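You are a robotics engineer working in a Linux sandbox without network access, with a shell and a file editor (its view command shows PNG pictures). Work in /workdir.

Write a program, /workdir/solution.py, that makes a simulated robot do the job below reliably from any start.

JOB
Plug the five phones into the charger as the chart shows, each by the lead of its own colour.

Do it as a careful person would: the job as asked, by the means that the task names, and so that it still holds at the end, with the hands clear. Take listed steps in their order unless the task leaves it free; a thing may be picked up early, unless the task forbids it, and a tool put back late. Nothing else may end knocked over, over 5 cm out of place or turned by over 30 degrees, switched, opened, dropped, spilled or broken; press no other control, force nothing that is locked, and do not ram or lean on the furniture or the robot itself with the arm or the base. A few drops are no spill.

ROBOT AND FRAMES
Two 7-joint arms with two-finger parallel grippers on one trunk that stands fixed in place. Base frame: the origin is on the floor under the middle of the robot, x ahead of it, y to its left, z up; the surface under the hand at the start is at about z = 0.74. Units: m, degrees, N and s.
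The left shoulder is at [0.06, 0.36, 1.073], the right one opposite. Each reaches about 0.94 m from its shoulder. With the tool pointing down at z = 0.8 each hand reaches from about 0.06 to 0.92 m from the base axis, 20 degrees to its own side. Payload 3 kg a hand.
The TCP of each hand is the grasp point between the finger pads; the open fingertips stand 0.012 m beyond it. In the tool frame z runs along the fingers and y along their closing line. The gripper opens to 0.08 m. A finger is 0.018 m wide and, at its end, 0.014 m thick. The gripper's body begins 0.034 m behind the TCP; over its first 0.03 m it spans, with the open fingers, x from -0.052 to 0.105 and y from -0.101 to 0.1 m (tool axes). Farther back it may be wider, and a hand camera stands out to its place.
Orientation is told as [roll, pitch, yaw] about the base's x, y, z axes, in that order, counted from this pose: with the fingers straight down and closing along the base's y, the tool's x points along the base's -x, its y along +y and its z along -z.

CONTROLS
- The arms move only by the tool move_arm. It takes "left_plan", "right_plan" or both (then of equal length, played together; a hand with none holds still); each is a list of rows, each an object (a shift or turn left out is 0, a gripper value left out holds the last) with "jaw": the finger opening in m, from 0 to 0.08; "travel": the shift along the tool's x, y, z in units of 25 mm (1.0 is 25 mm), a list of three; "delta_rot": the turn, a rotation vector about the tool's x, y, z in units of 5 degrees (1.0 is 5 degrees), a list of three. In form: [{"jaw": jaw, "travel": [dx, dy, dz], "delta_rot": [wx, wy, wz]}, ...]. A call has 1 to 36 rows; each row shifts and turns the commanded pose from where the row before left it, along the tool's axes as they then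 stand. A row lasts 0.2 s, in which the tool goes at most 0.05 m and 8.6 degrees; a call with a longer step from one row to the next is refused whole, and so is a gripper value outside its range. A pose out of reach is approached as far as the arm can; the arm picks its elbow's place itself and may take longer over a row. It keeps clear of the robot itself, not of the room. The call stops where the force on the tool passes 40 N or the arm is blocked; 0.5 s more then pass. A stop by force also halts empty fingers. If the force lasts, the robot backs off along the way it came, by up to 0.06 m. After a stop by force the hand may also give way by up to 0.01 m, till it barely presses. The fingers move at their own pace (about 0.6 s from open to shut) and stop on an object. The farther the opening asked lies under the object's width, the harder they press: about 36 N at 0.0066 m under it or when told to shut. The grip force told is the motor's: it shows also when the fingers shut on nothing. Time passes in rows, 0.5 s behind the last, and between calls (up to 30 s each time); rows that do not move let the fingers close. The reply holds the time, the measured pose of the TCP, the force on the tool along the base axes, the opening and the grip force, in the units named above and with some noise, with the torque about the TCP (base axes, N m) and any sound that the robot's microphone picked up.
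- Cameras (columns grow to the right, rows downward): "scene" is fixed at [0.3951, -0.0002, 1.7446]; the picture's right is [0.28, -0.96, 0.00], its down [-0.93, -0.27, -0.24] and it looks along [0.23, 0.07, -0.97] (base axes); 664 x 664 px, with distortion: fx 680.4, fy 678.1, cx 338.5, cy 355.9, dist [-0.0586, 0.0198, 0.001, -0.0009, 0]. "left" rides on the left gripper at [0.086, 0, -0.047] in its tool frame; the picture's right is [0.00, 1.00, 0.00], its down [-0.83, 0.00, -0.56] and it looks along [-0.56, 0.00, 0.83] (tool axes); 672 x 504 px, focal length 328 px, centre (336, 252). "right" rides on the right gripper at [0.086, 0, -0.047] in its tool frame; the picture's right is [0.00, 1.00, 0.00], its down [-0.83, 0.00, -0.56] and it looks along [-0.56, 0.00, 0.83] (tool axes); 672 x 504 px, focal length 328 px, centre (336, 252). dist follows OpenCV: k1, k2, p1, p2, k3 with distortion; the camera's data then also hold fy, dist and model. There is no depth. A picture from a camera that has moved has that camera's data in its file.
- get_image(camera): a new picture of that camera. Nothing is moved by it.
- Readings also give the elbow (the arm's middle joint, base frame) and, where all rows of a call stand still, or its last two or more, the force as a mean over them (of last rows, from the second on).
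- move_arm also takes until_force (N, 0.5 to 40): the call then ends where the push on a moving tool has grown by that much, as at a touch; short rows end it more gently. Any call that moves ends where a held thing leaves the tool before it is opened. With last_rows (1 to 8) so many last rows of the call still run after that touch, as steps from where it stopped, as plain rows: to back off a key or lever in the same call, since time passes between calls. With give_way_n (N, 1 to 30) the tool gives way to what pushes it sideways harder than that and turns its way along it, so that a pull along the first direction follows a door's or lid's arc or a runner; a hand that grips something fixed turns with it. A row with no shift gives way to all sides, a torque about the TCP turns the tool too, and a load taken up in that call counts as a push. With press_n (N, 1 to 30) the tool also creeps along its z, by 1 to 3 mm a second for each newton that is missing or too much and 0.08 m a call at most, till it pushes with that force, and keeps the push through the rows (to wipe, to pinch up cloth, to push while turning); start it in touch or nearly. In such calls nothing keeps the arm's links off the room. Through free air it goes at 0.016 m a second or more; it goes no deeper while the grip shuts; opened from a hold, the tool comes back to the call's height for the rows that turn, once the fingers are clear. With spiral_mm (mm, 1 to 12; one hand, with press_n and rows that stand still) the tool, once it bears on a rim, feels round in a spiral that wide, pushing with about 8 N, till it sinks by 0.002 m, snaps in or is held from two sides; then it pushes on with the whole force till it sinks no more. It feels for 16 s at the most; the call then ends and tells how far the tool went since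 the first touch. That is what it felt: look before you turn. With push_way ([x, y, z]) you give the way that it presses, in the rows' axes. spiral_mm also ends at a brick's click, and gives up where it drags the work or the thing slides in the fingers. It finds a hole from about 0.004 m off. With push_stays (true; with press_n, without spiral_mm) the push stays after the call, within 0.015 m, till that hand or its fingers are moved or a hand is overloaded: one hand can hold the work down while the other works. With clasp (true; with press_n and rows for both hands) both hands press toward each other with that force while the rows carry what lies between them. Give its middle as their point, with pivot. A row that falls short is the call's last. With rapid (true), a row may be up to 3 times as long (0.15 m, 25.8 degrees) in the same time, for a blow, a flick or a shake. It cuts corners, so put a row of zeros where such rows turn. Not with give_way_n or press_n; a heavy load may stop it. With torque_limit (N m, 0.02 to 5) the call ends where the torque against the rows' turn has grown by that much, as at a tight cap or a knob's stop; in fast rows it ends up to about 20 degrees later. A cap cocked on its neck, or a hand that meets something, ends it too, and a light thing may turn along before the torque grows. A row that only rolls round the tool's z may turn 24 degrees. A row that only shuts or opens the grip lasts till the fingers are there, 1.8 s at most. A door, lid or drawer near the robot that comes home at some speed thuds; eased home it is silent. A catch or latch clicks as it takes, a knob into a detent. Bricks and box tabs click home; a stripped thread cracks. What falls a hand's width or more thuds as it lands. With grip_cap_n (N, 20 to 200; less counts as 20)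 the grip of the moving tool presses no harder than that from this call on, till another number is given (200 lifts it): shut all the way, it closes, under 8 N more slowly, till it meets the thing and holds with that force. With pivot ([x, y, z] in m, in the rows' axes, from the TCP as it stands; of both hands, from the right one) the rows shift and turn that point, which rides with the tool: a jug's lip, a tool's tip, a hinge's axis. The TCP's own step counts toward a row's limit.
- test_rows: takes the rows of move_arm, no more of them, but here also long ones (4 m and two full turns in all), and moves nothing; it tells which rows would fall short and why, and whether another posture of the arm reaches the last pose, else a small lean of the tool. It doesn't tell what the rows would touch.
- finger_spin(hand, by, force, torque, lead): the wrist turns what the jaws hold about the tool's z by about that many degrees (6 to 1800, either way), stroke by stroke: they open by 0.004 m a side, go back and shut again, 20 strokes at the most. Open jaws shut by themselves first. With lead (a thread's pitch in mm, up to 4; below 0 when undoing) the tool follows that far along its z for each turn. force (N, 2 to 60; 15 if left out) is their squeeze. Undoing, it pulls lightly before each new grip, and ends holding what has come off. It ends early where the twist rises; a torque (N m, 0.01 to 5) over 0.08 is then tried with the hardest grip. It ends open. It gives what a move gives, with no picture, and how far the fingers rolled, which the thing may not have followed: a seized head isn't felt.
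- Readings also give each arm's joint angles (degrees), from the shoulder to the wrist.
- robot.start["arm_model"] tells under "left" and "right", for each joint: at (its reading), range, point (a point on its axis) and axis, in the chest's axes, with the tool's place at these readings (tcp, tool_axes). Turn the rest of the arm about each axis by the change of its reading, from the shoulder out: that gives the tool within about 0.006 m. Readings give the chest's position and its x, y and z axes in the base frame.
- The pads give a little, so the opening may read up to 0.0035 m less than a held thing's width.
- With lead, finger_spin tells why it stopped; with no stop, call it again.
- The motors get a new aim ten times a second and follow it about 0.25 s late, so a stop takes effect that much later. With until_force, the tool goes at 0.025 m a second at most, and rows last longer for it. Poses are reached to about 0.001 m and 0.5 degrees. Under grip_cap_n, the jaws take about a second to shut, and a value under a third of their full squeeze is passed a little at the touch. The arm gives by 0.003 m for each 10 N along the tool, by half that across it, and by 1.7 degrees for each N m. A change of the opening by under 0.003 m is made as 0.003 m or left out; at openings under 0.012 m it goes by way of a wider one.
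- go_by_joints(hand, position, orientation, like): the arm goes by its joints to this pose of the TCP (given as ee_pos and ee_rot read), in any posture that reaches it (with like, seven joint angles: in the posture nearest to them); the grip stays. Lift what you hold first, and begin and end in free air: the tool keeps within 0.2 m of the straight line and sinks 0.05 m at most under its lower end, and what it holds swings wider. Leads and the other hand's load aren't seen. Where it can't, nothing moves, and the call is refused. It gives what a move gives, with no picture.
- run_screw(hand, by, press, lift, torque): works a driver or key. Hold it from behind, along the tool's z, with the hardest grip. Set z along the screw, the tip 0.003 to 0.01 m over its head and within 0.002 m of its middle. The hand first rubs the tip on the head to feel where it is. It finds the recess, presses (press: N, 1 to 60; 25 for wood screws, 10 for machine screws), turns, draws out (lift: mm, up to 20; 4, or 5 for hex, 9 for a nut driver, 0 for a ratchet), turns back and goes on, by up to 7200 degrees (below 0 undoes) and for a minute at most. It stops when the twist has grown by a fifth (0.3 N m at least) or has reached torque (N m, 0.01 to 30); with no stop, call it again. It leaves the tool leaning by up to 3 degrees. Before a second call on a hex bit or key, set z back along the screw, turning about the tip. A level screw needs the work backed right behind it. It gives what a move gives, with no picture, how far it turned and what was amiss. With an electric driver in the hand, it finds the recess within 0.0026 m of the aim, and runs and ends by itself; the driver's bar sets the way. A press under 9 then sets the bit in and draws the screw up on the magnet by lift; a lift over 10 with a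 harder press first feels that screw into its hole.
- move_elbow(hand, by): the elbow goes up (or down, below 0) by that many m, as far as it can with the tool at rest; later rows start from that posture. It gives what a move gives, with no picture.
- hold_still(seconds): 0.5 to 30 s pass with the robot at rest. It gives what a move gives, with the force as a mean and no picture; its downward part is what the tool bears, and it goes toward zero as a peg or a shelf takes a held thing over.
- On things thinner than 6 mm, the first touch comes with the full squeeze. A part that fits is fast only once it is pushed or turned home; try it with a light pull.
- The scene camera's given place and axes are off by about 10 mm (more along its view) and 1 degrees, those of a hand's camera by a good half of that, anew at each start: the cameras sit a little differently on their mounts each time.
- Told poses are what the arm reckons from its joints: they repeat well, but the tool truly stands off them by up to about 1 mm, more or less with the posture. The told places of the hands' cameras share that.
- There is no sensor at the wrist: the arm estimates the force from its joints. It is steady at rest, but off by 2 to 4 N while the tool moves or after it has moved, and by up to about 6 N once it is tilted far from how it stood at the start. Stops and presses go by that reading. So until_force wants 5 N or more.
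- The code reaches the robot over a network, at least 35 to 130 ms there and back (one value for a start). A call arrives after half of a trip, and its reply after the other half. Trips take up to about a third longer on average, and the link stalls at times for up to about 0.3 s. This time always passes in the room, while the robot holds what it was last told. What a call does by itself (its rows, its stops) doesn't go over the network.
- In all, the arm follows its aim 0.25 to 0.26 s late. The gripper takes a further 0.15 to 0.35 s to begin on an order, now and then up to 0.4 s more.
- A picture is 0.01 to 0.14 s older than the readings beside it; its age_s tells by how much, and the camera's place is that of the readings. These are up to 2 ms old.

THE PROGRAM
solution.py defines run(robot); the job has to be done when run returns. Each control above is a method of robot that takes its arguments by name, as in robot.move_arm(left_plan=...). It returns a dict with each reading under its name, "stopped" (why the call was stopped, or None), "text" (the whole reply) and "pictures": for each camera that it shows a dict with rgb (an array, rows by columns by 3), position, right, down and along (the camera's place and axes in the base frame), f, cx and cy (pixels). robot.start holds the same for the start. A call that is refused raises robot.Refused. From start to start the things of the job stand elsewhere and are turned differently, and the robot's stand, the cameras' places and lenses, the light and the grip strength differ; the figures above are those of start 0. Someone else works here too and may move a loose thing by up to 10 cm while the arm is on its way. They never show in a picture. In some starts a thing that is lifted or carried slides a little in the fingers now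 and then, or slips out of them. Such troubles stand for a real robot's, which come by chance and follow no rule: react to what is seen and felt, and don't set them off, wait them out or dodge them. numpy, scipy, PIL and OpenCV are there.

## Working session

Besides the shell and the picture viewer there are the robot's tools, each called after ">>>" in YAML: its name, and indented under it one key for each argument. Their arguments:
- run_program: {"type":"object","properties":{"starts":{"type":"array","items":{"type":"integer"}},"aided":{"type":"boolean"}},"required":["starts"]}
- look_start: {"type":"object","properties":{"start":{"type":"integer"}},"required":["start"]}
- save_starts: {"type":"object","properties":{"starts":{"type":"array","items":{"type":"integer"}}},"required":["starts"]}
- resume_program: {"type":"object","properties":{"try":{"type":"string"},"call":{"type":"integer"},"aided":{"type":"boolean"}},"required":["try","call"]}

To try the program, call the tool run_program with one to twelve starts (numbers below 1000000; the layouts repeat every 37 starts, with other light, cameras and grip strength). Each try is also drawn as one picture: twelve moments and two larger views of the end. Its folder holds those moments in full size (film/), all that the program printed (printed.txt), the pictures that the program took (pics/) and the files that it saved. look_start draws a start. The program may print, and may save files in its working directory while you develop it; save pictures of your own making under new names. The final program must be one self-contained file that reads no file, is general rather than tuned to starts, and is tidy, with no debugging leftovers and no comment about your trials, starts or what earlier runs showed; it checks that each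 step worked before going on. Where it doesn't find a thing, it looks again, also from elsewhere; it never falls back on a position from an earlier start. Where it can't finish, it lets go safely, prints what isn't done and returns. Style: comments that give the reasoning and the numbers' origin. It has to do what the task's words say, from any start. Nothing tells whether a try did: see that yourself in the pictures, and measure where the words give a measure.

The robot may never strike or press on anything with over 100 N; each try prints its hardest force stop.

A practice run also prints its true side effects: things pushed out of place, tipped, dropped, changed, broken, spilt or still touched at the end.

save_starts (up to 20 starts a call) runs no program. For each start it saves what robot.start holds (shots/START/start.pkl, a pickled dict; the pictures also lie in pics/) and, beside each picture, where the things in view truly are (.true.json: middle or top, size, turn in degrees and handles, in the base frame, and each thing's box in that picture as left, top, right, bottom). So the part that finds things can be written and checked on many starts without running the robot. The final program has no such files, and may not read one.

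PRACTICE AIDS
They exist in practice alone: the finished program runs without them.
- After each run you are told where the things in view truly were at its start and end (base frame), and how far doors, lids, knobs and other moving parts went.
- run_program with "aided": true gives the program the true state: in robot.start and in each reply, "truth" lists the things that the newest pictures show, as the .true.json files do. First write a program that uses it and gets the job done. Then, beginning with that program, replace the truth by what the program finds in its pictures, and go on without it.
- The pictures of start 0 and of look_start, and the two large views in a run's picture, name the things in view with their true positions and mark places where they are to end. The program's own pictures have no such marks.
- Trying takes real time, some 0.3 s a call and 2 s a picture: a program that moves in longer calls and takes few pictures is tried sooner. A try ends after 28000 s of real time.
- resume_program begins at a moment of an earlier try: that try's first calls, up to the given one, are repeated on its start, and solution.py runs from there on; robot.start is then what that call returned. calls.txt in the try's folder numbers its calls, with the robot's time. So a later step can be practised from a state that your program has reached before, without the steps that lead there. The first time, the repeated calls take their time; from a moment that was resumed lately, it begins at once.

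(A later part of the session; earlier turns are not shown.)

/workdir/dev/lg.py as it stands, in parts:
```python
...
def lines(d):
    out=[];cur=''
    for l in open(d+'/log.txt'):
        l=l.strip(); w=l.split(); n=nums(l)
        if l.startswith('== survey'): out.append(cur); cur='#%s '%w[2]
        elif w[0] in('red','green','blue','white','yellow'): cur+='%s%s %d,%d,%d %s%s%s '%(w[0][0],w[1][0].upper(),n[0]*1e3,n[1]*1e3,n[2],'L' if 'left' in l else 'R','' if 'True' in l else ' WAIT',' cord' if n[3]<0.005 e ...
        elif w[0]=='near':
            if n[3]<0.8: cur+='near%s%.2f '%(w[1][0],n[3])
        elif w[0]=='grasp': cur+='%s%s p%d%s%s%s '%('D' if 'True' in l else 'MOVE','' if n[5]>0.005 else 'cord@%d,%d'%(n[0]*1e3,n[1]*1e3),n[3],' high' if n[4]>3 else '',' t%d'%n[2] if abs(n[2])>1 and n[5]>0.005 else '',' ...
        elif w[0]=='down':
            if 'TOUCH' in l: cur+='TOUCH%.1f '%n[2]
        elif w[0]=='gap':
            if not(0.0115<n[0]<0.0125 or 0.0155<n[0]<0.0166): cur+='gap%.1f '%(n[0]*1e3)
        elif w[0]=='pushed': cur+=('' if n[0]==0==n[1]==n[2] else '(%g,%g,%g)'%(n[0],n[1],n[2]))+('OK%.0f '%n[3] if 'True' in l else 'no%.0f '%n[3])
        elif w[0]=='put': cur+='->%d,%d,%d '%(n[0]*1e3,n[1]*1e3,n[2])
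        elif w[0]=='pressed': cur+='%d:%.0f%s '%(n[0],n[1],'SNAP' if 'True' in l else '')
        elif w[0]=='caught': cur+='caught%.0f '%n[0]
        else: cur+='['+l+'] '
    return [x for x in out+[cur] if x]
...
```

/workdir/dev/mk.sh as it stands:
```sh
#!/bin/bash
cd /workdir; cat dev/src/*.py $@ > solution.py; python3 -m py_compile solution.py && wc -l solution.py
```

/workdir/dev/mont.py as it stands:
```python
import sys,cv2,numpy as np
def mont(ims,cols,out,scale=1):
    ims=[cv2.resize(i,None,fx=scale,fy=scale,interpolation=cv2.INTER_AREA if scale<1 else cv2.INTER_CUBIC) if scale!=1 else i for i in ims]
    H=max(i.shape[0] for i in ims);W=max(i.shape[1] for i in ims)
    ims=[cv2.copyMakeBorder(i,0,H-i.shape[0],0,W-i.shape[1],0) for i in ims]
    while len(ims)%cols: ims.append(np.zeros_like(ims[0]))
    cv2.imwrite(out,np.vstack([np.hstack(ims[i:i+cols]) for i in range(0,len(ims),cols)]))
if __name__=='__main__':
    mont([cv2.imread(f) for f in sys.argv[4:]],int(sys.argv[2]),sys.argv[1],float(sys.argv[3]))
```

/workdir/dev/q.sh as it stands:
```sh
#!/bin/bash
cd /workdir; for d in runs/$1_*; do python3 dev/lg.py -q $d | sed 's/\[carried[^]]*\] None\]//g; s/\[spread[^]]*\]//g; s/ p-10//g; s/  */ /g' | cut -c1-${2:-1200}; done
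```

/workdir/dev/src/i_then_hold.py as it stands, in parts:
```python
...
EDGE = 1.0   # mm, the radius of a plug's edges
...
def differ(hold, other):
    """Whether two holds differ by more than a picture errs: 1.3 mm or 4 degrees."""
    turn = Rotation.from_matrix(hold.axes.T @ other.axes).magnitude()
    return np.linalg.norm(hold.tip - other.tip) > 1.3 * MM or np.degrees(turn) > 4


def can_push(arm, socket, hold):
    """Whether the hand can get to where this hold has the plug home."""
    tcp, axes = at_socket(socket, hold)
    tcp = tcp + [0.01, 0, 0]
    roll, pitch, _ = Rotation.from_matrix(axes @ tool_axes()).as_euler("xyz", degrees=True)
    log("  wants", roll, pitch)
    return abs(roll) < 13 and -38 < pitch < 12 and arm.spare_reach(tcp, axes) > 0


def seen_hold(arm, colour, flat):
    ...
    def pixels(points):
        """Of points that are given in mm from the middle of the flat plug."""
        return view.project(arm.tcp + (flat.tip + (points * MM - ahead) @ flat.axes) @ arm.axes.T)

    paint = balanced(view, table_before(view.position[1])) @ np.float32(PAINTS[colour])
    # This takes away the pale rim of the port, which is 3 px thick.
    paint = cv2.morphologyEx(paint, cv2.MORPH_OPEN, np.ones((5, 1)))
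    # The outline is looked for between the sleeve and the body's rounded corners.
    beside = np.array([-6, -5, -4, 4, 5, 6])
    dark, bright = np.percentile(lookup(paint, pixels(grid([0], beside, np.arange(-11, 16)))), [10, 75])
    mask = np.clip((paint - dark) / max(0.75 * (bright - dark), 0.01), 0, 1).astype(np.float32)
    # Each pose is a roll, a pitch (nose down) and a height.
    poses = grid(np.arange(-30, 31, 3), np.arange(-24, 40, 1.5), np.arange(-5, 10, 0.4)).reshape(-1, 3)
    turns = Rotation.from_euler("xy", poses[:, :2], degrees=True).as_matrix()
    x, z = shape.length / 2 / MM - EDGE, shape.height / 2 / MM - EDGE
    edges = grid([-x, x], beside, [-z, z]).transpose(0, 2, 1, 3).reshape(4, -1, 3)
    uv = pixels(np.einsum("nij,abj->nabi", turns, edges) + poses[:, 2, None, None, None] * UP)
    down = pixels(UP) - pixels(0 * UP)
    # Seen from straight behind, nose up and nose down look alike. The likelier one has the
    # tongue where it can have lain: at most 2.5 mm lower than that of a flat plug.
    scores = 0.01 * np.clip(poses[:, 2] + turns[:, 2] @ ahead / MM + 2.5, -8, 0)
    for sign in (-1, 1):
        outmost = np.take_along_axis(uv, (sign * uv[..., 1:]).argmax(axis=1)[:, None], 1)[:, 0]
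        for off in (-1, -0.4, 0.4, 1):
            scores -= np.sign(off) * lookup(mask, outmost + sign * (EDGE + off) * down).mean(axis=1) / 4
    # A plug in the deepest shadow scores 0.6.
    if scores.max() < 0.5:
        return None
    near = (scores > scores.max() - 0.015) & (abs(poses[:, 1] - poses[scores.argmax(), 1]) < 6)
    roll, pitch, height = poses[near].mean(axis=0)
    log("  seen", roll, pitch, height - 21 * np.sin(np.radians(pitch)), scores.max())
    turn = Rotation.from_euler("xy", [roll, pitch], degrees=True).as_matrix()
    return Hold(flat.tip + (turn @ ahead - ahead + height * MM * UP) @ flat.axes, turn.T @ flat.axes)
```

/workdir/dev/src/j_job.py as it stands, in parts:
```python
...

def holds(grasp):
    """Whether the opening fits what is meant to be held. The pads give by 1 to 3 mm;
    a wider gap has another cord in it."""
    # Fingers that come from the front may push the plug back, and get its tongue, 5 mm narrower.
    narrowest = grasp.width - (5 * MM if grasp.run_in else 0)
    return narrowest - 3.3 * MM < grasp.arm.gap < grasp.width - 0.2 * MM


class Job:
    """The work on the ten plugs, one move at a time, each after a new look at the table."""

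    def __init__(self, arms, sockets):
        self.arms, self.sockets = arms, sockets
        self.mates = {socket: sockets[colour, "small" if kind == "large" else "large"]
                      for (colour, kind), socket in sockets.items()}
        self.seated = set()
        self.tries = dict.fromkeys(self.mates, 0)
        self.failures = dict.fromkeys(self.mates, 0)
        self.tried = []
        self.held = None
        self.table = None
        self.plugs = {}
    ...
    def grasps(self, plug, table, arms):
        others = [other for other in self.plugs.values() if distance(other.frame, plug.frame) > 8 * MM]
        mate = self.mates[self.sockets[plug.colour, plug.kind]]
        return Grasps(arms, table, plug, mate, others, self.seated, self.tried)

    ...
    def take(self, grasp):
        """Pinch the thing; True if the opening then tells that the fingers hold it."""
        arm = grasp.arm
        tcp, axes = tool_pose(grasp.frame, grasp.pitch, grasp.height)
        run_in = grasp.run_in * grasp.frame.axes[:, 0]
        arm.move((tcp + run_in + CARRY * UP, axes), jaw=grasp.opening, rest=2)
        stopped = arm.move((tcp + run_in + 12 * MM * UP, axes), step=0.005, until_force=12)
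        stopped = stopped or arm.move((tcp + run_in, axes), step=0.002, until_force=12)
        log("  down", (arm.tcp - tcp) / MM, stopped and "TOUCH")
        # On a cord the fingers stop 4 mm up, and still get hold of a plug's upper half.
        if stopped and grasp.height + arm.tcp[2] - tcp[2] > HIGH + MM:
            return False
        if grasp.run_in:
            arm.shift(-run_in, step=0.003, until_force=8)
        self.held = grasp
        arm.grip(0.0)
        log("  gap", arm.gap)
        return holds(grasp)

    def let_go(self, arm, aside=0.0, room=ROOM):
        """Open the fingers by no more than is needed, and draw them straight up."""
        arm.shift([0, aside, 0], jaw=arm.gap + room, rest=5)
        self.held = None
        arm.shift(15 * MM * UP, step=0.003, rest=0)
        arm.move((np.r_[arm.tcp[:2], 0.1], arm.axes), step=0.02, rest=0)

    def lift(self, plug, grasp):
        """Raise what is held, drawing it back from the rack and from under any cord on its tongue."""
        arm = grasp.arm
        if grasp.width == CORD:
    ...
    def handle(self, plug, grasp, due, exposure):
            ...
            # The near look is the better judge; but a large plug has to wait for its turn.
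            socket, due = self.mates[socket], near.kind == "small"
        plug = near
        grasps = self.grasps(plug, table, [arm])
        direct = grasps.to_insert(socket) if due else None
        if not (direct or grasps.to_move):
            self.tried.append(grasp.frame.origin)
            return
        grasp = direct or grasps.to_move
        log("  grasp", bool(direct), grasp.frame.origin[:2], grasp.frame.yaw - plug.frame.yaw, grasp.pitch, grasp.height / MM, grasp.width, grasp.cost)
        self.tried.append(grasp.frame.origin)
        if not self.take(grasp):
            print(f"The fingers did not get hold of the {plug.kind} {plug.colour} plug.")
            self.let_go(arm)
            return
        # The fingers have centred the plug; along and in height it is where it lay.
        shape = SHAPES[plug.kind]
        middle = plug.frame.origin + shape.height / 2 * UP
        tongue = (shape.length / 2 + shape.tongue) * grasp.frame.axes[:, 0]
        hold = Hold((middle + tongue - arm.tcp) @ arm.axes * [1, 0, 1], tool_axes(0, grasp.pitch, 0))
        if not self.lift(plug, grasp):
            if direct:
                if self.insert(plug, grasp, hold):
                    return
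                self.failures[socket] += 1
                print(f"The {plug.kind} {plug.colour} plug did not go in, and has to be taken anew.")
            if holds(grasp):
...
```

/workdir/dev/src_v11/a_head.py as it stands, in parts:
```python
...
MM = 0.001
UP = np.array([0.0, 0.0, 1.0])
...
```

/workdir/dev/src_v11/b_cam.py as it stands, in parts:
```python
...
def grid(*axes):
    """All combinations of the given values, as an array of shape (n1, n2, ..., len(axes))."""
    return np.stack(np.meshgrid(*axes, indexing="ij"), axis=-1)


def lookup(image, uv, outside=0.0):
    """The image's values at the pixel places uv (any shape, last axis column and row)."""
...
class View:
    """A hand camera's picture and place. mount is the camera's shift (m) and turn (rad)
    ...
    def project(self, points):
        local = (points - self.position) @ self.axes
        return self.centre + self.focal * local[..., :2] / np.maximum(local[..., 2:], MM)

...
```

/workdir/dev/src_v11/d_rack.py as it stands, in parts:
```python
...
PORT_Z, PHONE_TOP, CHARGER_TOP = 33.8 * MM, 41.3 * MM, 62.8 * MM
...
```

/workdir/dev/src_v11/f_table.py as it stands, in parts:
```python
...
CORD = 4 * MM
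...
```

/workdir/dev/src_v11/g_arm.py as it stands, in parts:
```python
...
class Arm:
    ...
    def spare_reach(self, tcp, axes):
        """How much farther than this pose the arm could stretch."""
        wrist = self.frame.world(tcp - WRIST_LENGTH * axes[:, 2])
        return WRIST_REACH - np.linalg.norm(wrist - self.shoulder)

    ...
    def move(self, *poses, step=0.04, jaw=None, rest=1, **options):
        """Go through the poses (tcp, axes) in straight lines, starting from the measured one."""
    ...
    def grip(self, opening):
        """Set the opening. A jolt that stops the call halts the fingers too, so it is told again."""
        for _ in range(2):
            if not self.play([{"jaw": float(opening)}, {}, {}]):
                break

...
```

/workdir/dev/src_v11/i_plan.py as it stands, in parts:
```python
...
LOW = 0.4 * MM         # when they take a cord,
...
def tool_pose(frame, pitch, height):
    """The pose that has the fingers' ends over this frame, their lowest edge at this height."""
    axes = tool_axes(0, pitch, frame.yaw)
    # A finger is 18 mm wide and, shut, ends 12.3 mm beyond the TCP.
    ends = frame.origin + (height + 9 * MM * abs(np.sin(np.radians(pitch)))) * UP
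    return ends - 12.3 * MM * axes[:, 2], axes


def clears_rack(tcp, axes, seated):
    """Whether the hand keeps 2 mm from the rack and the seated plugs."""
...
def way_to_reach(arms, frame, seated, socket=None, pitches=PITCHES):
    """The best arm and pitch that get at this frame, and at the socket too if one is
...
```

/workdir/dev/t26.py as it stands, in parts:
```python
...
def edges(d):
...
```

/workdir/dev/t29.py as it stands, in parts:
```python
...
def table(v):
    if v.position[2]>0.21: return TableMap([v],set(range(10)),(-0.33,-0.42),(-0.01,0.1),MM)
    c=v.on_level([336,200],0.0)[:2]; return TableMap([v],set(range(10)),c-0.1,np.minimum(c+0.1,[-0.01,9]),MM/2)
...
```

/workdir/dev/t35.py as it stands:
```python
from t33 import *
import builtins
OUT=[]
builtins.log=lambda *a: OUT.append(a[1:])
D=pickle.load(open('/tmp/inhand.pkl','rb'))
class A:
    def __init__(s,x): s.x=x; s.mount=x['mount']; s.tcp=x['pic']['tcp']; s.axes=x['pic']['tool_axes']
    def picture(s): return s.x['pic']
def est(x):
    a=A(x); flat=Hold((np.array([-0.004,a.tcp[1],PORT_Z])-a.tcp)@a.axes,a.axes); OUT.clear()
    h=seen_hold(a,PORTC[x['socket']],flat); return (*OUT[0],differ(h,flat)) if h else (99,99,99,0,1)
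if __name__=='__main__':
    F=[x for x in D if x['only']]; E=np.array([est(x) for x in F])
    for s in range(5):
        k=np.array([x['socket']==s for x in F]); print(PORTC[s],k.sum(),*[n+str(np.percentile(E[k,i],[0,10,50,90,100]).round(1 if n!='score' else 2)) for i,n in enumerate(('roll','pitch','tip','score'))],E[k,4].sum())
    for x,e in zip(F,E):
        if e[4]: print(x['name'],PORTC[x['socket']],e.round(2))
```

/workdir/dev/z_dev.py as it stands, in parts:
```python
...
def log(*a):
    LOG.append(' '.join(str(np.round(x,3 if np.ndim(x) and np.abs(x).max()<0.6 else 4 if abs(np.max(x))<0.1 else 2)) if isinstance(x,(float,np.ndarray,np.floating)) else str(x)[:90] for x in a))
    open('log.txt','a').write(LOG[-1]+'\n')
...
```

>>> resume_program:
  try: "066_start257"
  call: 358
  aided: true

```text
start 257: the program ran to its end; ended at 778 s after 81 calls; force stops 0; side effects: none; picture: runs/075_start257/film.png
truly, at the start (base frame, m): red charging lead middle [0.54, 0.214, 0.742]; red small plug middle [0.67, 0.176, 0.744], turned -120.0 degrees; red large plug middle [0.638, 0.12, 0.744], turned -120.0 degrees; yellow charging lead middle [0.597, 0.096, 0.744]; yellow small plug middle [0.728, 0.113, 0.744], turned -95.0 degrees; yellow large plug middle [0.722, 0.049, 0.744], turned -95.0 degrees; green charging lead middle [0.571, 0.058, 0.743]; green small plug middle [0.692, -0.001, 0.744], turned -126.0 degrees; green large plug middle [0.645, -0.059, 0.745], turned -136.0 degrees; blue charging lead middle [0.591, -0.045, 0.742]; blue small plug middle [0.694, -0.133, 0.744], turned -118.0 degrees; blue large plug middle [0.723, -0.076, 0.744], turned -120.0 degrees; white charging lead middle [0.6, -0.247, 0.742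]; white small plug middle [0.705, -0.333, 0.744], turned -116.0 degrees; white large plug middle [0.733, -0.276, 0.744], turned -116.0 degrees; phone body middle [0.577, -0.568, 0.748], turned -90.0 degrees
truly, at the end (base frame, m): red charging lead middle [0.617, 0.302, 0.749]; red small plug middle [0.776, 0.257, 0.774], turned -90.0 degrees; red large plug middle [0.602, 0.168, 0.744], turned -154.0 degrees; yellow charging lead middle [0.638, 0.154, 0.771]; yellow small plug middle [0.776, 0.173, 0.774], turned 90.0 degrees; yellow large plug middle [0.698, 0.037, 0.748], turned -126.0 degrees; green charging lead middle [0.648, 0.037, 0.753]; green small plug middle [0.776, 0.089, 0.774], turned -90.0 degrees; green large plug middle [0.776, -0.025, 0.774], turned -92.0 degrees; blue charging lead middle [0.646, -0.16, 0.754]; blue small plug middle [0.776, -0.201, 0.774], turned -90.0 degrees; blue large plug middle [0.775, -0.118, 0.774], turned -81.0 degrees; white charging lead middle [0.653, -0.187, 0.757]; white small plug middle [0.776, -0.285, 0.774], turned -90.0 degrees; white large plug middle [0.776, -0.086, 0.774], turned -90.0 degrees; charging chart middle [1.03, -0.052, 0.847], turned -94.0 degrees
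truly, parts that move: brown box right front ear turns from 90 (shut) to 0 (open) degrees: -0 at the start, -0 to -0 on the way, -0 at the end
/workdir/runs/066_start257 677.0
== survey 0 [1, 3, 4, 5, 6, 7, 8, 9] t 680
  near large [-0.09   0.098] -40.0 0.91 pitch 15
  table tilt -1 yaw -39.0 ft [ 0. 17.] rel [-26.6, 21.7, -107.3]
== roll 0 [0.3, 0.1, -0.2] False gap 0.0175 tilt -1 yaw -40.0 ft [ 0. 17.] rel [11.3, -9.3, -10.1]
  lifted 0.0175 tilt -1 yaw -40.0 ft [ 8. 25.] rel [11.2, -9.3, -9.5]
  near large [-0.09   0.098] -39.25 0.9 pitch 15
  table tilt -1 yaw -39.0 ft [ 0. 17.] rel [-25.5, 20.6, -107.4]
== roll 15 [-0.6, -0.4, 0.6] False gap 0.016 tilt 0 yaw -38.0 ft [ 0. 14.] rel [14.2, -5.8, -14.2]
  lifted 0.016 tilt 0 yaw -38.0 ft [ 7. 22.] rel [13.3, -5.8, -14.6]
  near large [-0.09   0.097] -39.25 0.9 pitch 15
  table tilt 0 yaw -38.0 ft [ 0. 17.] rel [-25.4, 19.2, -108.1]
== roll -15 [1.8, 1.3, 7.2] False gap 0.0076 tilt 0 yaw -38.0 ft [ 0. 19.] rel [7.4, -12.6, -18.8]
  lifted 0.0076 tilt 0 yaw -39.0 ft [ 1. 20.] rel [7.5, -11.8, -19.1]
  near large [-0.089  0.098] -37.38 0.9 pitch 15
  table tilt 0 yaw -37.0 ft [ 0. 18.] rel [-25.2, 20.7, -106.5]
== roll 22 [-0.7, -0.1, 1.8] False gap 0.0 tilt 0 yaw -37.0 ft [ 0. 14.] rel [14.1, -6.8, -17.9]
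  lifted 0.0 tilt 0 yaw -37.0 ft [ 0. 16.] rel [14.4, -6.9, -23.5]
  near large [-0.089  0.096] -37.75 0.89 pitch 10
  table tilt 0 yaw -36.0 ft [ 0. 16.] rel [-19.9, 12.5, -106.8]
== roll -22 [2.0, -6.9, 35.7] False gap 0.0 tilt 0 yaw -36.0 ft [ 0. 16.] rel [6.2, -6.2, -50.8]
  lifted 0.0 tilt 0 yaw -36.0 ft [ 0. 16.] rel [6.2, -6.2, -58.1]
```

```bash
cd /workdir; python3 - <<'EOF'
p='dev/src/i_then_hold.py'; s=open(p).read()
a=s.index("    uv = pixels(np.einsum"); b=s.index("    for sign in (-1, 1):")
s=s[:a]+'''    edges = np.einsum("nij,abj->nabi", turns, edges) + poses[:, 2, None, None, None] * UP
    uv, down = pixels(edges), pixels(UP) - pixels(0 * UP)
    # Seen from straight behind, nose up and nose down look alike. The likelier one had its
    # body, or its tongue of half that height, on the table when it was taken.
    lowest = np.minimum(edges[..., 2].min(axis=(1, 2)) + z, poses[:, 2] + turns[:, 2] @ ahead / MM + z / 2)
    scores = -0.008 * abs(lowest)
'''+s[b:]
s=s.replace('''def can_push(''','''def holds(grasp):
    """Whether the opening fits what is meant to be held. The pads give by 1 to 3 mm;
    a wider gap has another cord in it, or the plug by its edges."""
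    # Fingers that come from the front may push the plug back, and get its tongue, 5 mm narrower.
    narrowest = grasp.width - (5 * MM if grasp.run_in else 0)
    return narrowest - 3.3 * MM < grasp.arm.gap < grasp.width - 0.2 * MM


def rolled_poses(grasp, seated):
    """The grasp's pose rolled by 15 degrees to either side, where the hand can get there."""
    tcp, axes = tool_pose(grasp.frame, grasp.pitch, 0.0)
    for roll in np.radians([15, -15]):
        turn = Rotation.from_rotvec(roll * grasp.frame.axes[:, 0]).as_matrix()
        # The lower finger, 14 mm thick, just clears the table.
        ends = grasp.frame.origin + (LOW + (grasp.opening / 2 + 14 * MM) * abs(np.sin(roll))) * UP
        pose = ends + turn @ (tcp - grasp.frame.origin), turn @ axes
        if grasp.arm.spare_reach(*pose) > 0 and clears_rack(*pose, seated):
            yield pose


def can_push(''')
open(p,'w').write(s)
p='dev/src/j_job.py'; s=open(p).read()
a=s.index("def holds("); b=s.index("class Job:")
s=s[:a]+s[b:]
s=s.replace('''        log("  gap", arm.gap)
''','''        log("  gap", arm.gap)
        # A twisted cord may keep its plug rolled by some 25 degrees. The fingers then get it by
        # two edges, at most 2 mm farther apart than its sides; rolled with it, they get it flat.
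        if grasp.width > CORD and -0.2 * MM < arm.gap - grasp.width < 2 * MM:
            for tcp, axes in rolled_poses(grasp, self.seated):
                arm.grip(grasp.opening)
                arm.move((tcp + 12 * MM * UP, axes), step=0.005)
                arm.move((tcp, axes), step=0.002, until_force=12)
                arm.grip(0.0)
                log("  rolled", arm.axes[2, 1], arm.gap)
                if holds(grasp):
                    break
''')
s=s.replace('''        middle = plug.frame.origin + shape.height / 2 * UP
''','''        middle = plug.frame.origin + (shape.height + shape.width * abs(arm.axes[2, 1])) / 2 * UP
''')
open(p,'w').write(s)
EOF
cd dev; python3 t35.py; python3 - <<'EOF'
from t35 import *
for x in D:
    if not x['only'] and ('1086' in x['name'] and x['first'] or '1086' not in x['name']): print(x['name'],x['first'],np.round(est(x),2))
EOF
```

```text
red 37 roll[0. 0. 0. 0. 3.] pitch[-1.5 -0.8  0.   0.8  3. ] tip[-0.9 -0.6 -0.1  0.6  0.9] score[0.65 0.76 0.84 0.88 0.91] 0.0
green 39 roll[-1.5  0.   0.   0.   3. ] pitch[-5.2  0.   0.   1.7  4.5] tip[-0.9 -0.7 -0.1  1.   2.1] score[0.59 0.64 0.75 0.88 0.92] 2.0
yellow 41 roll[-1.5  0.   0.   0.   3. ] pitch[-4.5 -1.   0.   1.5  3. ] tip[-1.7 -0.7  0.   1.3  2.2] score[0.64 0.72 0.85 0.89 0.92] 5.0
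white 33 roll[-1.5  0.   0.   0.8  1.5] pitch[-9.  -2.4 -0.8  0.   3. ] tip[-1.  -0.5  0.7  1.5  9.5] score[0.65 0.74 0.86 0.9  0.91] 5.0
blue 37 roll[-1.   0.   0.   0.3 99. ] pitch[-4.5 -1.5  0.   2.1 99. ] tip[-2.4 -0.7  0.2  1.  99. ] score[0.   0.67 0.8  0.9  0.92] 5.0
059_start245/897_right yellow [ 0.   -4.5   2.25  0.75  1.  ]
059_start245/924_right blue [99. 99. 99.  0.  1.]
059_start247/260_right white [ 0.   -1.5   1.55  0.87  1.  ]
059_start248/368_right white [ 1.5  -1.5   1.55  0.84  1.  ]
059_start249/345_right yellow [ 0.   -1.5   1.55  0.87  1.  ]
061_start97/311_right blue [ 0.75  3.   -2.4   0.61  1.  ]
061_start97/335_right yellow [ 0.    3.   -1.7   0.65  1.  ]
066_start252/382_right white [ 0.   -3.    2.1   0.89  1.  ]
066_start257/301_right green [ 0.    4.5  -0.65  0.61  1.  ]
066_start258/228_right yellow [-1.   -2.    2.13  0.89  1.  ]
066_start261/329_right green [ 0.   -5.25  2.12  0.85  1.  ]
072_start1055/664_right yellow [0.   0.   1.4  0.85 1.  ]
072_start1064/312_right blue [ 0.   -4.5   1.05  0.72  1.  ]
072_start1086/380_right white [-1.5  -9.    9.49  0.81  1.  ]
072_start1086/411_right white [0.   0.   1.8  0.87 1.  ]
072_start1086/616_right blue [ 0.   16.5  -1.76  0.73  1.  ]
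072_start257/277_right blue [ 0.   -3.    1.7   0.88  1.  ]
059_start241/429_right True [-2.   -0.5  -0.02  0.89  0.  ]
059_start241/433_right False [-3.   -6.75  1.07  0.88  1.  ]
059_start241/437_right False [ 0.   -4.5   4.25  0.88  1.  ]
059_start241/441_right False [  0.   -15.     4.44   0.86   1.  ]
059_start242/356_right True [ 0.   28.5  -9.02  0.9   1.  ]
059_start242/360_right False [ 0.   -1.5   1.55  0.97  1.  ]
061_start129/463_right True [ 0.    6.75 -1.07  0.82  1.  ]
061_start129/467_right False [ 0.   -3.    2.5   0.89  1.  ]
061_start131/421_right True [ 0.   10.5  -1.63  0.91  1.  ]
061_start131/425_right False [0.   0.   2.2  0.95 1.  ]
066_start255/324_left True [0.   0.   0.2  0.82 0.  ]
066_start255/329_left False [ -3.   -16.07   4.64   0.59   1.  ]
066_start255/333_left False [  0.   -24.    11.94   0.74   1.  ]
066_start255/382_left True [0.   0.   1.   0.77 0.  ]
066_start255/386_left False [ -1.   -11.5    1.72   0.58   1.  ]
066_start255/390_left False [-1.5  -6.38  3.23  0.5   1.  ]
066_start255/394_left False [ 0.   -6.   -1.2   0.57  1.  ]
072_start1086/440_right True [ 6.    3.   -0.1   0.89  1.  ]
072_start1086/476_right True [ 0.   13.5  -1.9   0.89  1.  ]
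072_start1086/531_right True [ 0.   15.   -2.04  0.82  1.  ]
072_start1086/648_right True [ 3.   16.5  -1.76  0.8   1.  ]
072_start1086/684_right True [ 3.   18.   -1.89  0.76  1.  ]
072_start1086/769_right True [ 1.5  18.   -2.69  0.78  1.  ]
072_start1086/822_right True [ 0.   18.   -1.49  0.7   1.  ]
072_start1086/898_right True [ 0.   18.75 -3.95  0.69  1.  ]
072_start1086/999_right True [ 3.   16.5  -2.16  0.82  1.  ]
072_start1086/1033_right True [ 3.   16.5  -2.56  0.81  1.  ]
072_start1086/1066_right True [ 3.   18.   -2.29  0.77  1.  ]
072_start1086/1183_right True [ 3.   16.5  -2.16  0.77  1.  ]
072_start257/300_right True [ 0.    4.5  -0.65  0.67  1.  ]
072_start257/304_right False [ 0.   -0.75  0.87  0.82  0.  ]
```

```bash
cd /workdir/dev; python3 - <<'EOF'
from t35 import *
ims=[]
for x in D:
    if any(k in x['name'] for k in ('242/356','242/360','255/324','255/329','255/382','255/386','255/390','131/421')):
        v=View(x['pic'],x['mount']); mid=np.array([-0.025,x['pic']['tcp'][1],PORT_Z]); c=v.project(mid).astype(int)
        d=v.position-mid; print(x['name'],np.round(est(x),2),'elev',round(np.degrees(np.arctan2(d[2],-d[0])),1),'pitch',round(np.degrees(np.arcsin(x['pic']['tool_axes'][0,2]))))
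        im=cv2.copyMakeBorder(np.clip(v.rgb[...,::-1]*1.8,0,255).astype(np.uint8),0,80,0,0,0)
        ims.append(cv2.resize(im[c[1]-55:c[1]+55,c[0]-50:c[0]+50],None,fx=3.2,fy=3.2,interpolation=cv2.INTER_CUBIC))
mont(ims,4,'/workdir/v/a.png')
EOF
python3 lg.py -q ../runs/066_start255 | tr '|' '\n' | grep no; python3 lg.py -q ../runs/059_start242 | tr '|' '\n' | grep no
```

```text
059_start242/356_right [ 0.   28.5  -9.02  0.9   1.  ] elev 20.2 pitch 10
059_start242/360_right [ 0.   -1.5   1.55  0.97  1.  ] elev 13.3 pitch 16
061_start131/421_right [ 0.   10.5  -1.63  0.91  1.  ] elev 24.4 pitch 10
066_start255/324_left [0.   0.   0.2  0.82 0.  ] elev 22.5 pitch 10
066_start255/329_left [ -3.   -16.07   4.64   0.59   1.  ] elev 16.1 pitch 16
066_start255/382_left [0.   0.   1.   0.77 0.  ] elev 23.6 pitch 10
066_start255/386_left [ -1.   -11.5    1.72   0.58   1.  ] elev 16.8 pitch 16
066_start255/390_left [-1.5  -6.38  3.23  0.5   1.  ] elev 24.1 pitch 11
 #10 wL -167,-76,48 L [spread 0.0211] D p-10 high no9 (6,0,1)no6 [VETO] ->-148,-74,25 [carried [-0.368  0.506] None] 
 #12 wL -135,-60,34 L [spread 0.0211] D p-10 high [levelled [ 1.6  -0.3   0.01] 0.0158] no5 (6,0,1)no9 (0,0,2)no5 (0,0,-2)OK14 
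 #12 wL -103,-24,61 R [spread 0.0211] D p-10 high no6 (6,0,1)OK10 
```

View /workdir/v/a.png

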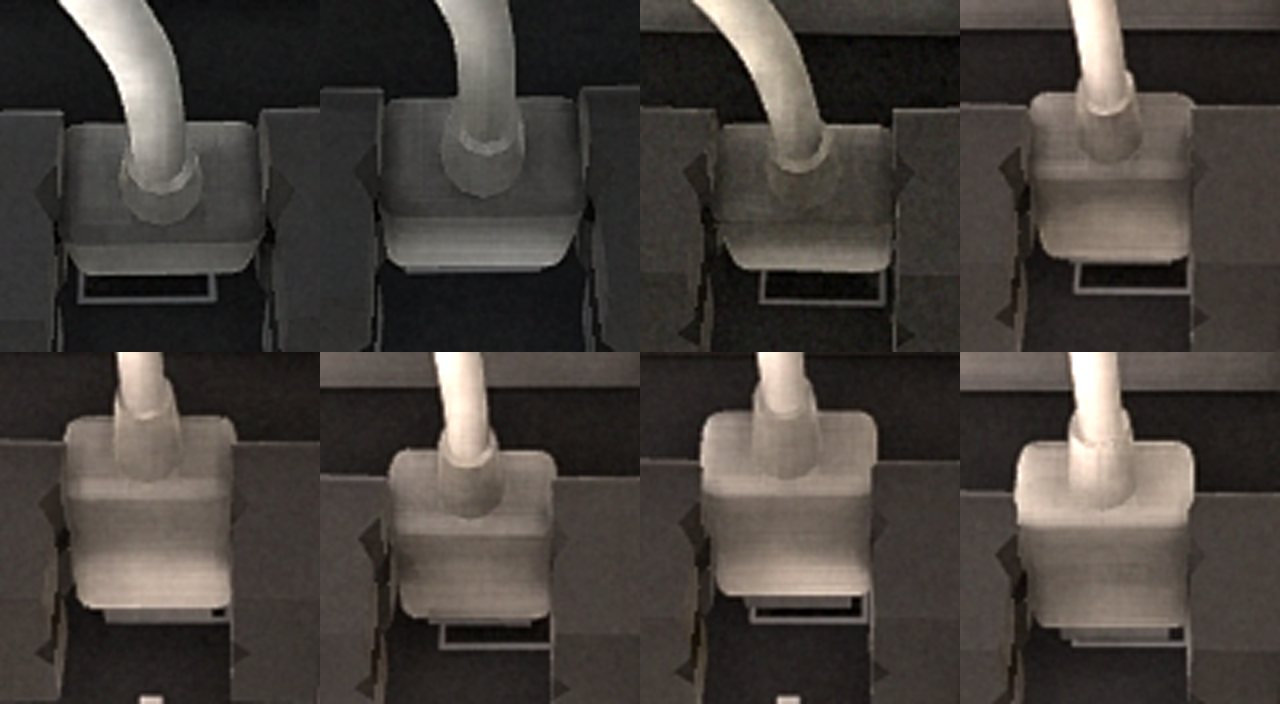

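```bash
cd /workdir; python3 - <<'EOF'
p='dev/src/i_then_hold.py'; s=open(p).read()
a=s.index("    # Each pose is a roll"); b=s.index("    # A plug in the deepest")
s=s[:a]+'''    # Each pose is a roll, a pitch (nose down) and a height.
    poses = grid(np.arange(-15, 16, 1.5), np.arange(-24, 36, 1.0), np.arange(-5, 10, 0.3)).reshape(-1, 3)
    turns = Rotation.from_euler("xy", poses[:, :2], degrees=True).as_matrix()
    down, scores = pixels(UP) - pixels(0 * UP), 0.0
    # From behind and above, the outline is the lower edge of the back and the upper one of the front.
    for sign in (-1, 1):
        edge = grid([sign * (shape.length / 2 / MM - EDGE)], beside, [sign * (shape.height / 2 / MM - EDGE)])
        uv = pixels(edge.reshape(-1, 3) @ turns.transpose(0, 2, 1) + poses[:, 2, None, None] * UP)
        for off in (-1, -0.4, 0.4, 1):
            scores -= np.sign(off) * lookup(mask, uv + sign * (EDGE + off) * down).mean(axis=1) / 4
'''+s[b:]
s=s.replace('''    near = (scores > scores.max() - 0.015) & (abs(poses[:, 1] - poses[scores.argmax(), 1]) < 6)
    roll, pitch, height = poses[near].mean(axis=0)
''','''    roll, pitch, height = poses[scores > scores.max() - 0.015].mean(axis=0)
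''')
open(p,'w').write(s)
p='dev/src/j_job.py'; s=open(p).read()
s=s.replace('''        grasp = direct or grasps.to_move
''','''        grasp = direct or grasps.to_move
        # From leaning fingers, the camera cannot tell a plug's tilt beyond 20 degrees; upright, it can to 30.
        if direct and self.failures[socket] % 2 and way_to_reach([arm], grasp.frame, self.seated, socket, [0]):
            grasp = grasp._replace(pitch=0)
''')
open(p,'w').write(s)
EOF
cd dev; time python3 t35.py; python3 - <<'EOF'
from t35 import *
for x in D:
    if not x['only'] and ('1086' in x['name'] and x['first'] or '1086' not in x['name']): print(x['name'],x['first'],np.round(est(x),2))
EOF
```

```text
red 37 roll[-1.5 -0.8  0.   0.8  2. ] pitch[-1.5 -1.   0.   0.6  3. ] tip[-0.8 -0.6 -0.1  0.5  1.1] score[0.65 0.79 0.86 0.89 0.93] 0.0
green 39 roll[-2.2 -0.8  0.   0.8  2. ] pitch[-5.5 -0.7  0.3  2.1 24.5] tip[-11.5  -0.7   0.    1.    2.1] score[0.6  0.65 0.77 0.89 0.91] 3.0
yellow 41 roll[-1.5 -0.8  0.   0.8  2.4] pitch[-5.  -1.   0.5  2.  18. ] tip[-10.   -0.7   0.    1.2   2.4] score[0.67 0.74 0.87 0.92 0.94] 4.0
white 33 roll[-1.5 -0.7  0.   0.9  2.2] pitch[-9.  -2.  -0.8  0.6  3.6] tip[-1.1 -0.5  0.7  1.4  9.7] score[0.66 0.75 0.88 0.92 0.94] 6.0
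blue 37 roll[-0.8 -0.8  0.   0.8 99. ] pitch[-4.  -1.1  0.   2.4 99. ] tip[-6.2 -0.7  0.2  0.9 99. ] score[0.   0.69 0.8  0.91 0.93] 6.0
059_start245/287_right yellow [ 0.5  -0.67  1.34  0.77  1.  ]
059_start245/897_right yellow [-0.75 -5.    2.38  0.74  1.  ]
059_start245/924_right blue [99. 99. 99.  0.  1.]
059_start247/260_right white [ 0.   -1.    1.37  0.87  1.  ]
059_start248/368_right white [ 1.5  -1.    1.67  0.88  1.  ]
061_start192/349_right white [ 0.38 -0.75  1.42  0.85  1.  ]
061_start44/197_right blue [ 0.   12.   -6.22  0.7   1.  ]
061_start97/311_right blue [ 0.75  2.   -1.83  0.65  1.  ]
061_start97/335_right yellow [ 0.   18.   -9.99  0.71  1.  ]
066_start252/382_right white [-1.   -2.33  1.85  0.91  1.  ]
066_start257/301_right green [ -0.75  24.5  -11.53   0.64   1.  ]
066_start258/228_right yellow [-1.5  -2.    2.03  0.92  1.  ]
066_start261/329_right green [ 0.   -5.5   2.11  0.86  1.  ]
072_start1064/154_right green [ 0.5  10.83 -5.8   0.62  1.  ]
072_start1064/312_right blue [ 0.   -4.    0.66  0.76  1.  ]
072_start1086/380_right white [-1.5  -9.    9.69  0.86  1.  ]
072_start1086/411_right white [0.5  0.67 1.36 0.89 1.  ]
072_start1086/616_right blue [ 0.75 16.5  -1.96  0.74  1.  ]
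072_start257/277_right blue [ 0.   -3.    1.8   0.91  1.  ]
059_start241/429_right True [-1.5  -0.5  -0.02  0.92  0.  ]
059_start241/433_right False [-2.25 -7.    1.16  0.93  1.  ]
059_start241/437_right False [-0.75 -5.    4.33  0.92  1.  ]
059_start241/441_right False [  1.5  -15.     4.34   0.9    1.  ]
059_start242/356_right True [-0.5  10.   -1.55  0.92  1.  ]
059_start242/360_right False [ 0.   -1.    1.37  0.98  1.  ]
061_start129/463_right True [-0.75  6.5  -1.08  0.84  1.  ]
061_start129/467_right False [ 0.75 -3.    2.4   0.88  1.  ]
061_start131/421_right True [-0.75 10.   -1.45  0.93  1.  ]
061_start131/425_right False [0.   0.   2.2  0.96 1.  ]
066_start255/324_left True [-0.75  0.    0.1   0.82  0.  ]
066_start255/329_left False [ -3.   -16.56   4.85   0.64   1.  ]
066_start255/333_left False [ -0.75 -24.    11.94   0.74   1.  ]
066_start255/382_left True [0.75 0.   1.   0.78 0.  ]
066_start255/386_left False [ -1.5  -11.5    1.84   0.63   1.  ]
066_start255/390_left False [-0.5  -6.33  3.02  0.53  1.  ]
066_start255/394_left False [-0.75 -6.   -1.    0.61  1.  ]
072_start1086/440_right True [5.4  2.8  0.09 0.9  1.  ]
072_start1086/476_right True [ 0.75 13.5  -1.8   0.91  1.  ]
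072_start1086/531_right True [-0.75 15.5  -2.21  0.82  1.  ]
072_start1086/648_right True [ 1.5  16.5  -1.66  0.82  1.  ]
072_start1086/684_right True [ 2.5  17.33 -1.66  0.77  1.  ]
072_start1086/769_right True [ 1.2  18.   -2.61  0.78  1.  ]
072_start1086/822_right True [ 0.5  18.67 -1.82  0.7   1.  ]
072_start1086/898_right True [ 0.75 19.   -4.04  0.73  1.  ]
072_start1086/999_right True [ 2.25 17.   -2.14  0.83  1.  ]
072_start1086/1033_right True [ 2.25 17.   -2.74  0.83  1.  ]
072_start1086/1066_right True [ 1.5  18.   -2.19  0.8   1.  ]
072_start1086/1183_right True [ 1.5  17.   -2.44  0.83  1.  ]
072_start257/300_right True [ 0.75 13.5  -5.55  0.68  1.  ]
072_start257/304_right False [ 0.75 -1.    1.07  0.84  0.  ]
real	0m30.970s
user	0m29.950s
sys	0m2.635s
```

```bash
cd /workdir/dev; cat > t36.py <<'EOF'
from t35 import *
import t35,lib,multiprocessing as mp
SRC=open('src/i_then_hold.py').read()
def ev(par):
    sat,prior=par
    s=SRC.replace('0.75 * (bright',f'{sat} * (bright').replace('pixels(0 * UP), 0.0',f'pixels(0 * UP), {prior}*np.clip(poses[:, 2] + turns[:, 2] @ ahead / MM + 2.5,-8,0)')
    exec(s,vars(lib)); t35.seen_hold=lib.seen_hold
    F=[x for x in D if x['only'] and '1086' not in x['name'] and '924' not in x['name']]; E=np.array([est(x) for x in F])
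    G=[x for x in D if x['first'] and any(k in x['name'] for k in('1086/476','1086/616','1086/898','242/356','257/300'))]
    return str(par)+' '+' '.join(n+str(np.percentile(E[:,i],[0,2,10,50,90,98,100]).round(1 if n!='score' else 2)) for i,n in enumerate(('roll','pitch','tip','score')) if i)+' differ %d '%E[:,4].sum()+str([round(float(est(x)[1])) for x in G])
with mp.Pool(2) as p:
    for r in p.imap(ev,eval(sys.argv[1])): print(r,flush=True)
EOF
python3 t36.py "[(0.6,0),(0.45,0),(0.3,0),(0.6,0.015),(0.45,0.015),(0.75,0.015)]"
```

```text
(0.6, 0) pitch[-6.  -3.3 -1.7 -0.3  1.   2.5  4. ] tip[-1.5 -0.9 -0.5  0.2  1.2  2.1  2.6] score[0.64 0.69 0.76 0.87 0.92 0.94 0.97] differ 17 [10, 13, 16, 19, 5]
(0.45, 0) pitch[-7.3 -3.9 -2.3 -1.   0.5  2.   4. ] tip[-1.1 -0.6 -0.4  0.4  1.4  2.2  3.1] score[0.6  0.76 0.8  0.88 0.93 0.96 0.97] differ 27 [10, 13, 16, 18, 4]
(0.3, 0) pitch[-8.  -4.7 -3.  -1.6  0.   1.8  3.6] tip[-1.1 -0.4 -0.1  0.7  1.7  2.5  3.3] score[0.58 0.76 0.81 0.88 0.94 0.96 0.98] differ 45 [9, 12, 16, 17, 4]
(0.6, 0.015) pitch[-6.  -3.3 -1.7 -0.3  1.   2.5  4. ] tip[-1.5 -0.9 -0.5  0.2  1.2  2.1  2.6] score[0.64 0.69 0.76 0.87 0.92 0.94 0.97] differ 17 [10, 13, 16, 19, 5]
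(0.45, 0.015) pitch[-7.3 -3.9 -2.3 -1.   0.5  2.   4. ] tip[-1.1 -0.6 -0.4  0.4  1.4  2.2  3.1] score[0.6  0.76 0.8  0.88 0.93 0.96 0.97] differ 27 [10, 13, 16, 18, 4]
(0.75, 0.015) pitch[-5.5 -2.7 -1.   0.   1.3  3.   4.7] tip[-1.8 -1.  -0.6  0.1  1.1  1.8  2.4] score[0.6  0.65 0.7  0.86 0.91 0.93 0.94] differ 13 [10, 14, 16, 19, 5]
```

```bash
cd /workdir; python3 - <<'EOF'
p='dev/src/i_then_hold.py'; s=open(p).read()
s=s.replace('0.75 * (bright','0.6 * (bright')
s=s.replace('''    down, scores = pixels(UP) - pixels(0 * UP), 0.0
''','''    down = pixels(UP) - pixels(0 * UP)
    # The edge of a shadow can pass for that of a plug that is tipped far down. As it lay on
    # the table, its tongue was at most 2.5 mm lower than that of a flat one.
    scores = 0.015 * np.clip(poses[:, 2] + turns[:, 2] @ ahead / MM + 2.5, -8, 0)
''')
s=s.replace("errs: 1.3 mm or 4 degrees","errs: 1.8 mm or 4 degrees").replace("> 1.3 * MM","> 1.8 * MM")
s=s.replace("scores 0.6.","scores 0.64.")
open(p,'w').write(s)
p='dev/lg.py'; s=open(p).read()
s=s.replace("        elif w[0]=='caught'","""        elif w[0]=='seen':
            if abs(n[0])>4 or abs(n[1])>4 or abs(n[2])>1.8: cur+='<r%.0f p%.0f z%.1f s%.2f> '%tuple(n)
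        elif w[0]=='wants': pass
        elif w[0]=='caught'""")
open(p,'w').write(s)
EOF
cat dev/src/i_then_hold.py; dev/mk.sh dev/z_dev.py; R=runs/072_start1055; python3 dev/mont.py v/a.png 2 0.8 $R/map09.png $R/map10.png $R/map11.png $R/map13.png $R/map14.png $R/map16.png $R/map17.png $R/map26.png
```

```text
# ---------------------------------------------------------------- a plug in the fingers

# tip: the end of the plug's tongue in the tool's axes; axes: the tool's axes with which
# the plug is level and points into the rack.
Hold = namedtuple("Hold", "tip axes")
# Weights of red, green and blue that bring a lead out against the black charger.
PAINTS = {"red": (2, -1, -1), "yellow": (1, 1, -2), "green": (-1, 2, -1), "blue": (-1, -1, 2),
          "white": (1, 1, 1)}
EDGE = 1.0   # mm, the radius of a plug's edges


def at_socket(socket, hold):
    """The pose in which the held plug's tip is at the socket's mouth."""
    return SOCKETS[socket] - hold.axes @ hold.tip, hold.axes


def differ(hold, other):
    """Whether two holds differ by more than a picture errs: 1.8 mm or 4 degrees."""
    turn = Rotation.from_matrix(hold.axes.T @ other.axes).magnitude()
    return np.linalg.norm(hold.tip - other.tip) > 1.8 * MM or np.degrees(turn) > 4


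def holds(grasp):
    """Whether the opening fits what is meant to be held. The pads give by 1 to 3 mm;
    a wider gap has another cord in it, or the plug by its edges."""
    # Fingers that come from the front may push the plug back, and get its tongue, 5 mm narrower.
    narrowest = grasp.width - (5 * MM if grasp.run_in else 0)
    return narrowest - 3.3 * MM < grasp.arm.gap < grasp.width - 0.2 * MM


def rolled_poses(grasp, seated):
    """The grasp's pose rolled by 15 degrees to either side, where the hand can get there."""
    tcp, axes = tool_pose(grasp.frame, grasp.pitch, 0.0)
    for roll in np.radians([15, -15]):
        turn = Rotation.from_rotvec(roll * grasp.frame.axes[:, 0]).as_matrix()
        # The lower finger, 14 mm thick, just clears the table.
        ends = grasp.frame.origin + (LOW + (grasp.opening / 2 + 14 * MM) * abs(np.sin(roll))) * UP
        pose = ends + turn @ (tcp - grasp.frame.origin), turn @ axes
        if grasp.arm.spare_reach(*pose) > 0 and clears_rack(*pose, seated):
            yield pose


def can_push(arm, socket, hold):
    """Whether the hand can get to where this hold has the plug home."""
    tcp, axes = at_socket(socket, hold)
    tcp = tcp + [0.01, 0, 0]
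    roll, pitch, _ = Rotation.from_matrix(axes @ tool_axes()).as_euler("xyz", degrees=True)
    log("  wants", roll, pitch)
    return abs(roll) < 13 and -38 < pitch < 12 and arm.spare_reach(tcp, axes) > 0


def seen_hold(arm, colour, flat):
    """How a large plug sits in the fingers, from its upper and lower outline against the
    charger; None if that is not made out. flat is the hold if it lay flat when it was taken."""
    shape, view = SHAPES["large"], View(arm.picture(), arm.mount)
    ahead = np.array([shape.length / 2 + shape.tongue, 0, 0])

    def pixels(points):
        """Of points that are given in mm from the middle of the flat plug."""
        return view.project(arm.tcp + (flat.tip + (points * MM - ahead) @ flat.axes) @ arm.axes.T)

    paint = balanced(view, table_before(view.position[1])) @ np.float32(PAINTS[colour])
    # This takes away the pale rim of the port, which is 3 px thick.
    paint = cv2.morphologyEx(paint, cv2.MORPH_OPEN, np.ones((5, 1)))
    # The outline is looked for between the sleeve and the body's rounded corners.
    beside = np.array([-6, -5, -4, 4, 5, 6])
    dark, bright = np.percentile(lookup(paint, pixels(grid([0], beside, np.arange(-11, 16)))), [10, 75])
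    mask = np.clip((paint - dark) / max(0.6 * (bright - dark), 0.01), 0, 1).astype(np.float32)
    # Each pose is a roll, a pitch (nose down) and a height.
    poses = grid(np.arange(-15, 16, 1.5), np.arange(-24, 36, 1.0), np.arange(-5, 10, 0.3)).reshape(-1, 3)
    turns = Rotation.from_euler("xy", poses[:, :2], degrees=True).as_matrix()
    down = pixels(UP) - pixels(0 * UP)
    # The edge of a shadow can pass for that of a plug that is tipped far down. As it lay on
    # the table, its tongue was at most 2.5 mm lower than that of a flat one.
    scores = 0.015 * np.clip(poses[:, 2] + turns[:, 2] @ ahead / MM + 2.5, -8, 0)
    # From behind and above, the outline is the lower edge of the back and the upper one of the front.
    for sign in (-1, 1):
        edge = grid([sign * (shape.length / 2 / MM - EDGE)], beside, [sign * (shape.height / 2 / MM - EDGE)])
        uv = pixels(edge.reshape(-1, 3) @ turns.transpose(0, 2, 1) + poses[:, 2, None, None] * UP)
        for off in (-1, -0.4, 0.4, 1):
            scores -= np.sign(off) * lookup(mask, uv + sign * (EDGE + off) * down).mean(axis=1) / 4
    # A plug in the deepest shadow scores 0.64.
    if scores.max() < 0.5:
        return None
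    roll, pitch, height = poses[scores > scores.max() - 0.015].mean(axis=0)
    log("  seen", roll, pitch, height - 21 * np.sin(np.radians(pitch)), scores.max())
    turn = Rotation.from_euler("xy", [roll, pitch], degrees=True).as_matrix()
    return Hold(flat.tip + (turn @ ahead - ahead + height * MM * UP) @ flat.axes, turn.T @ flat.axes)
1761 solution.py
```

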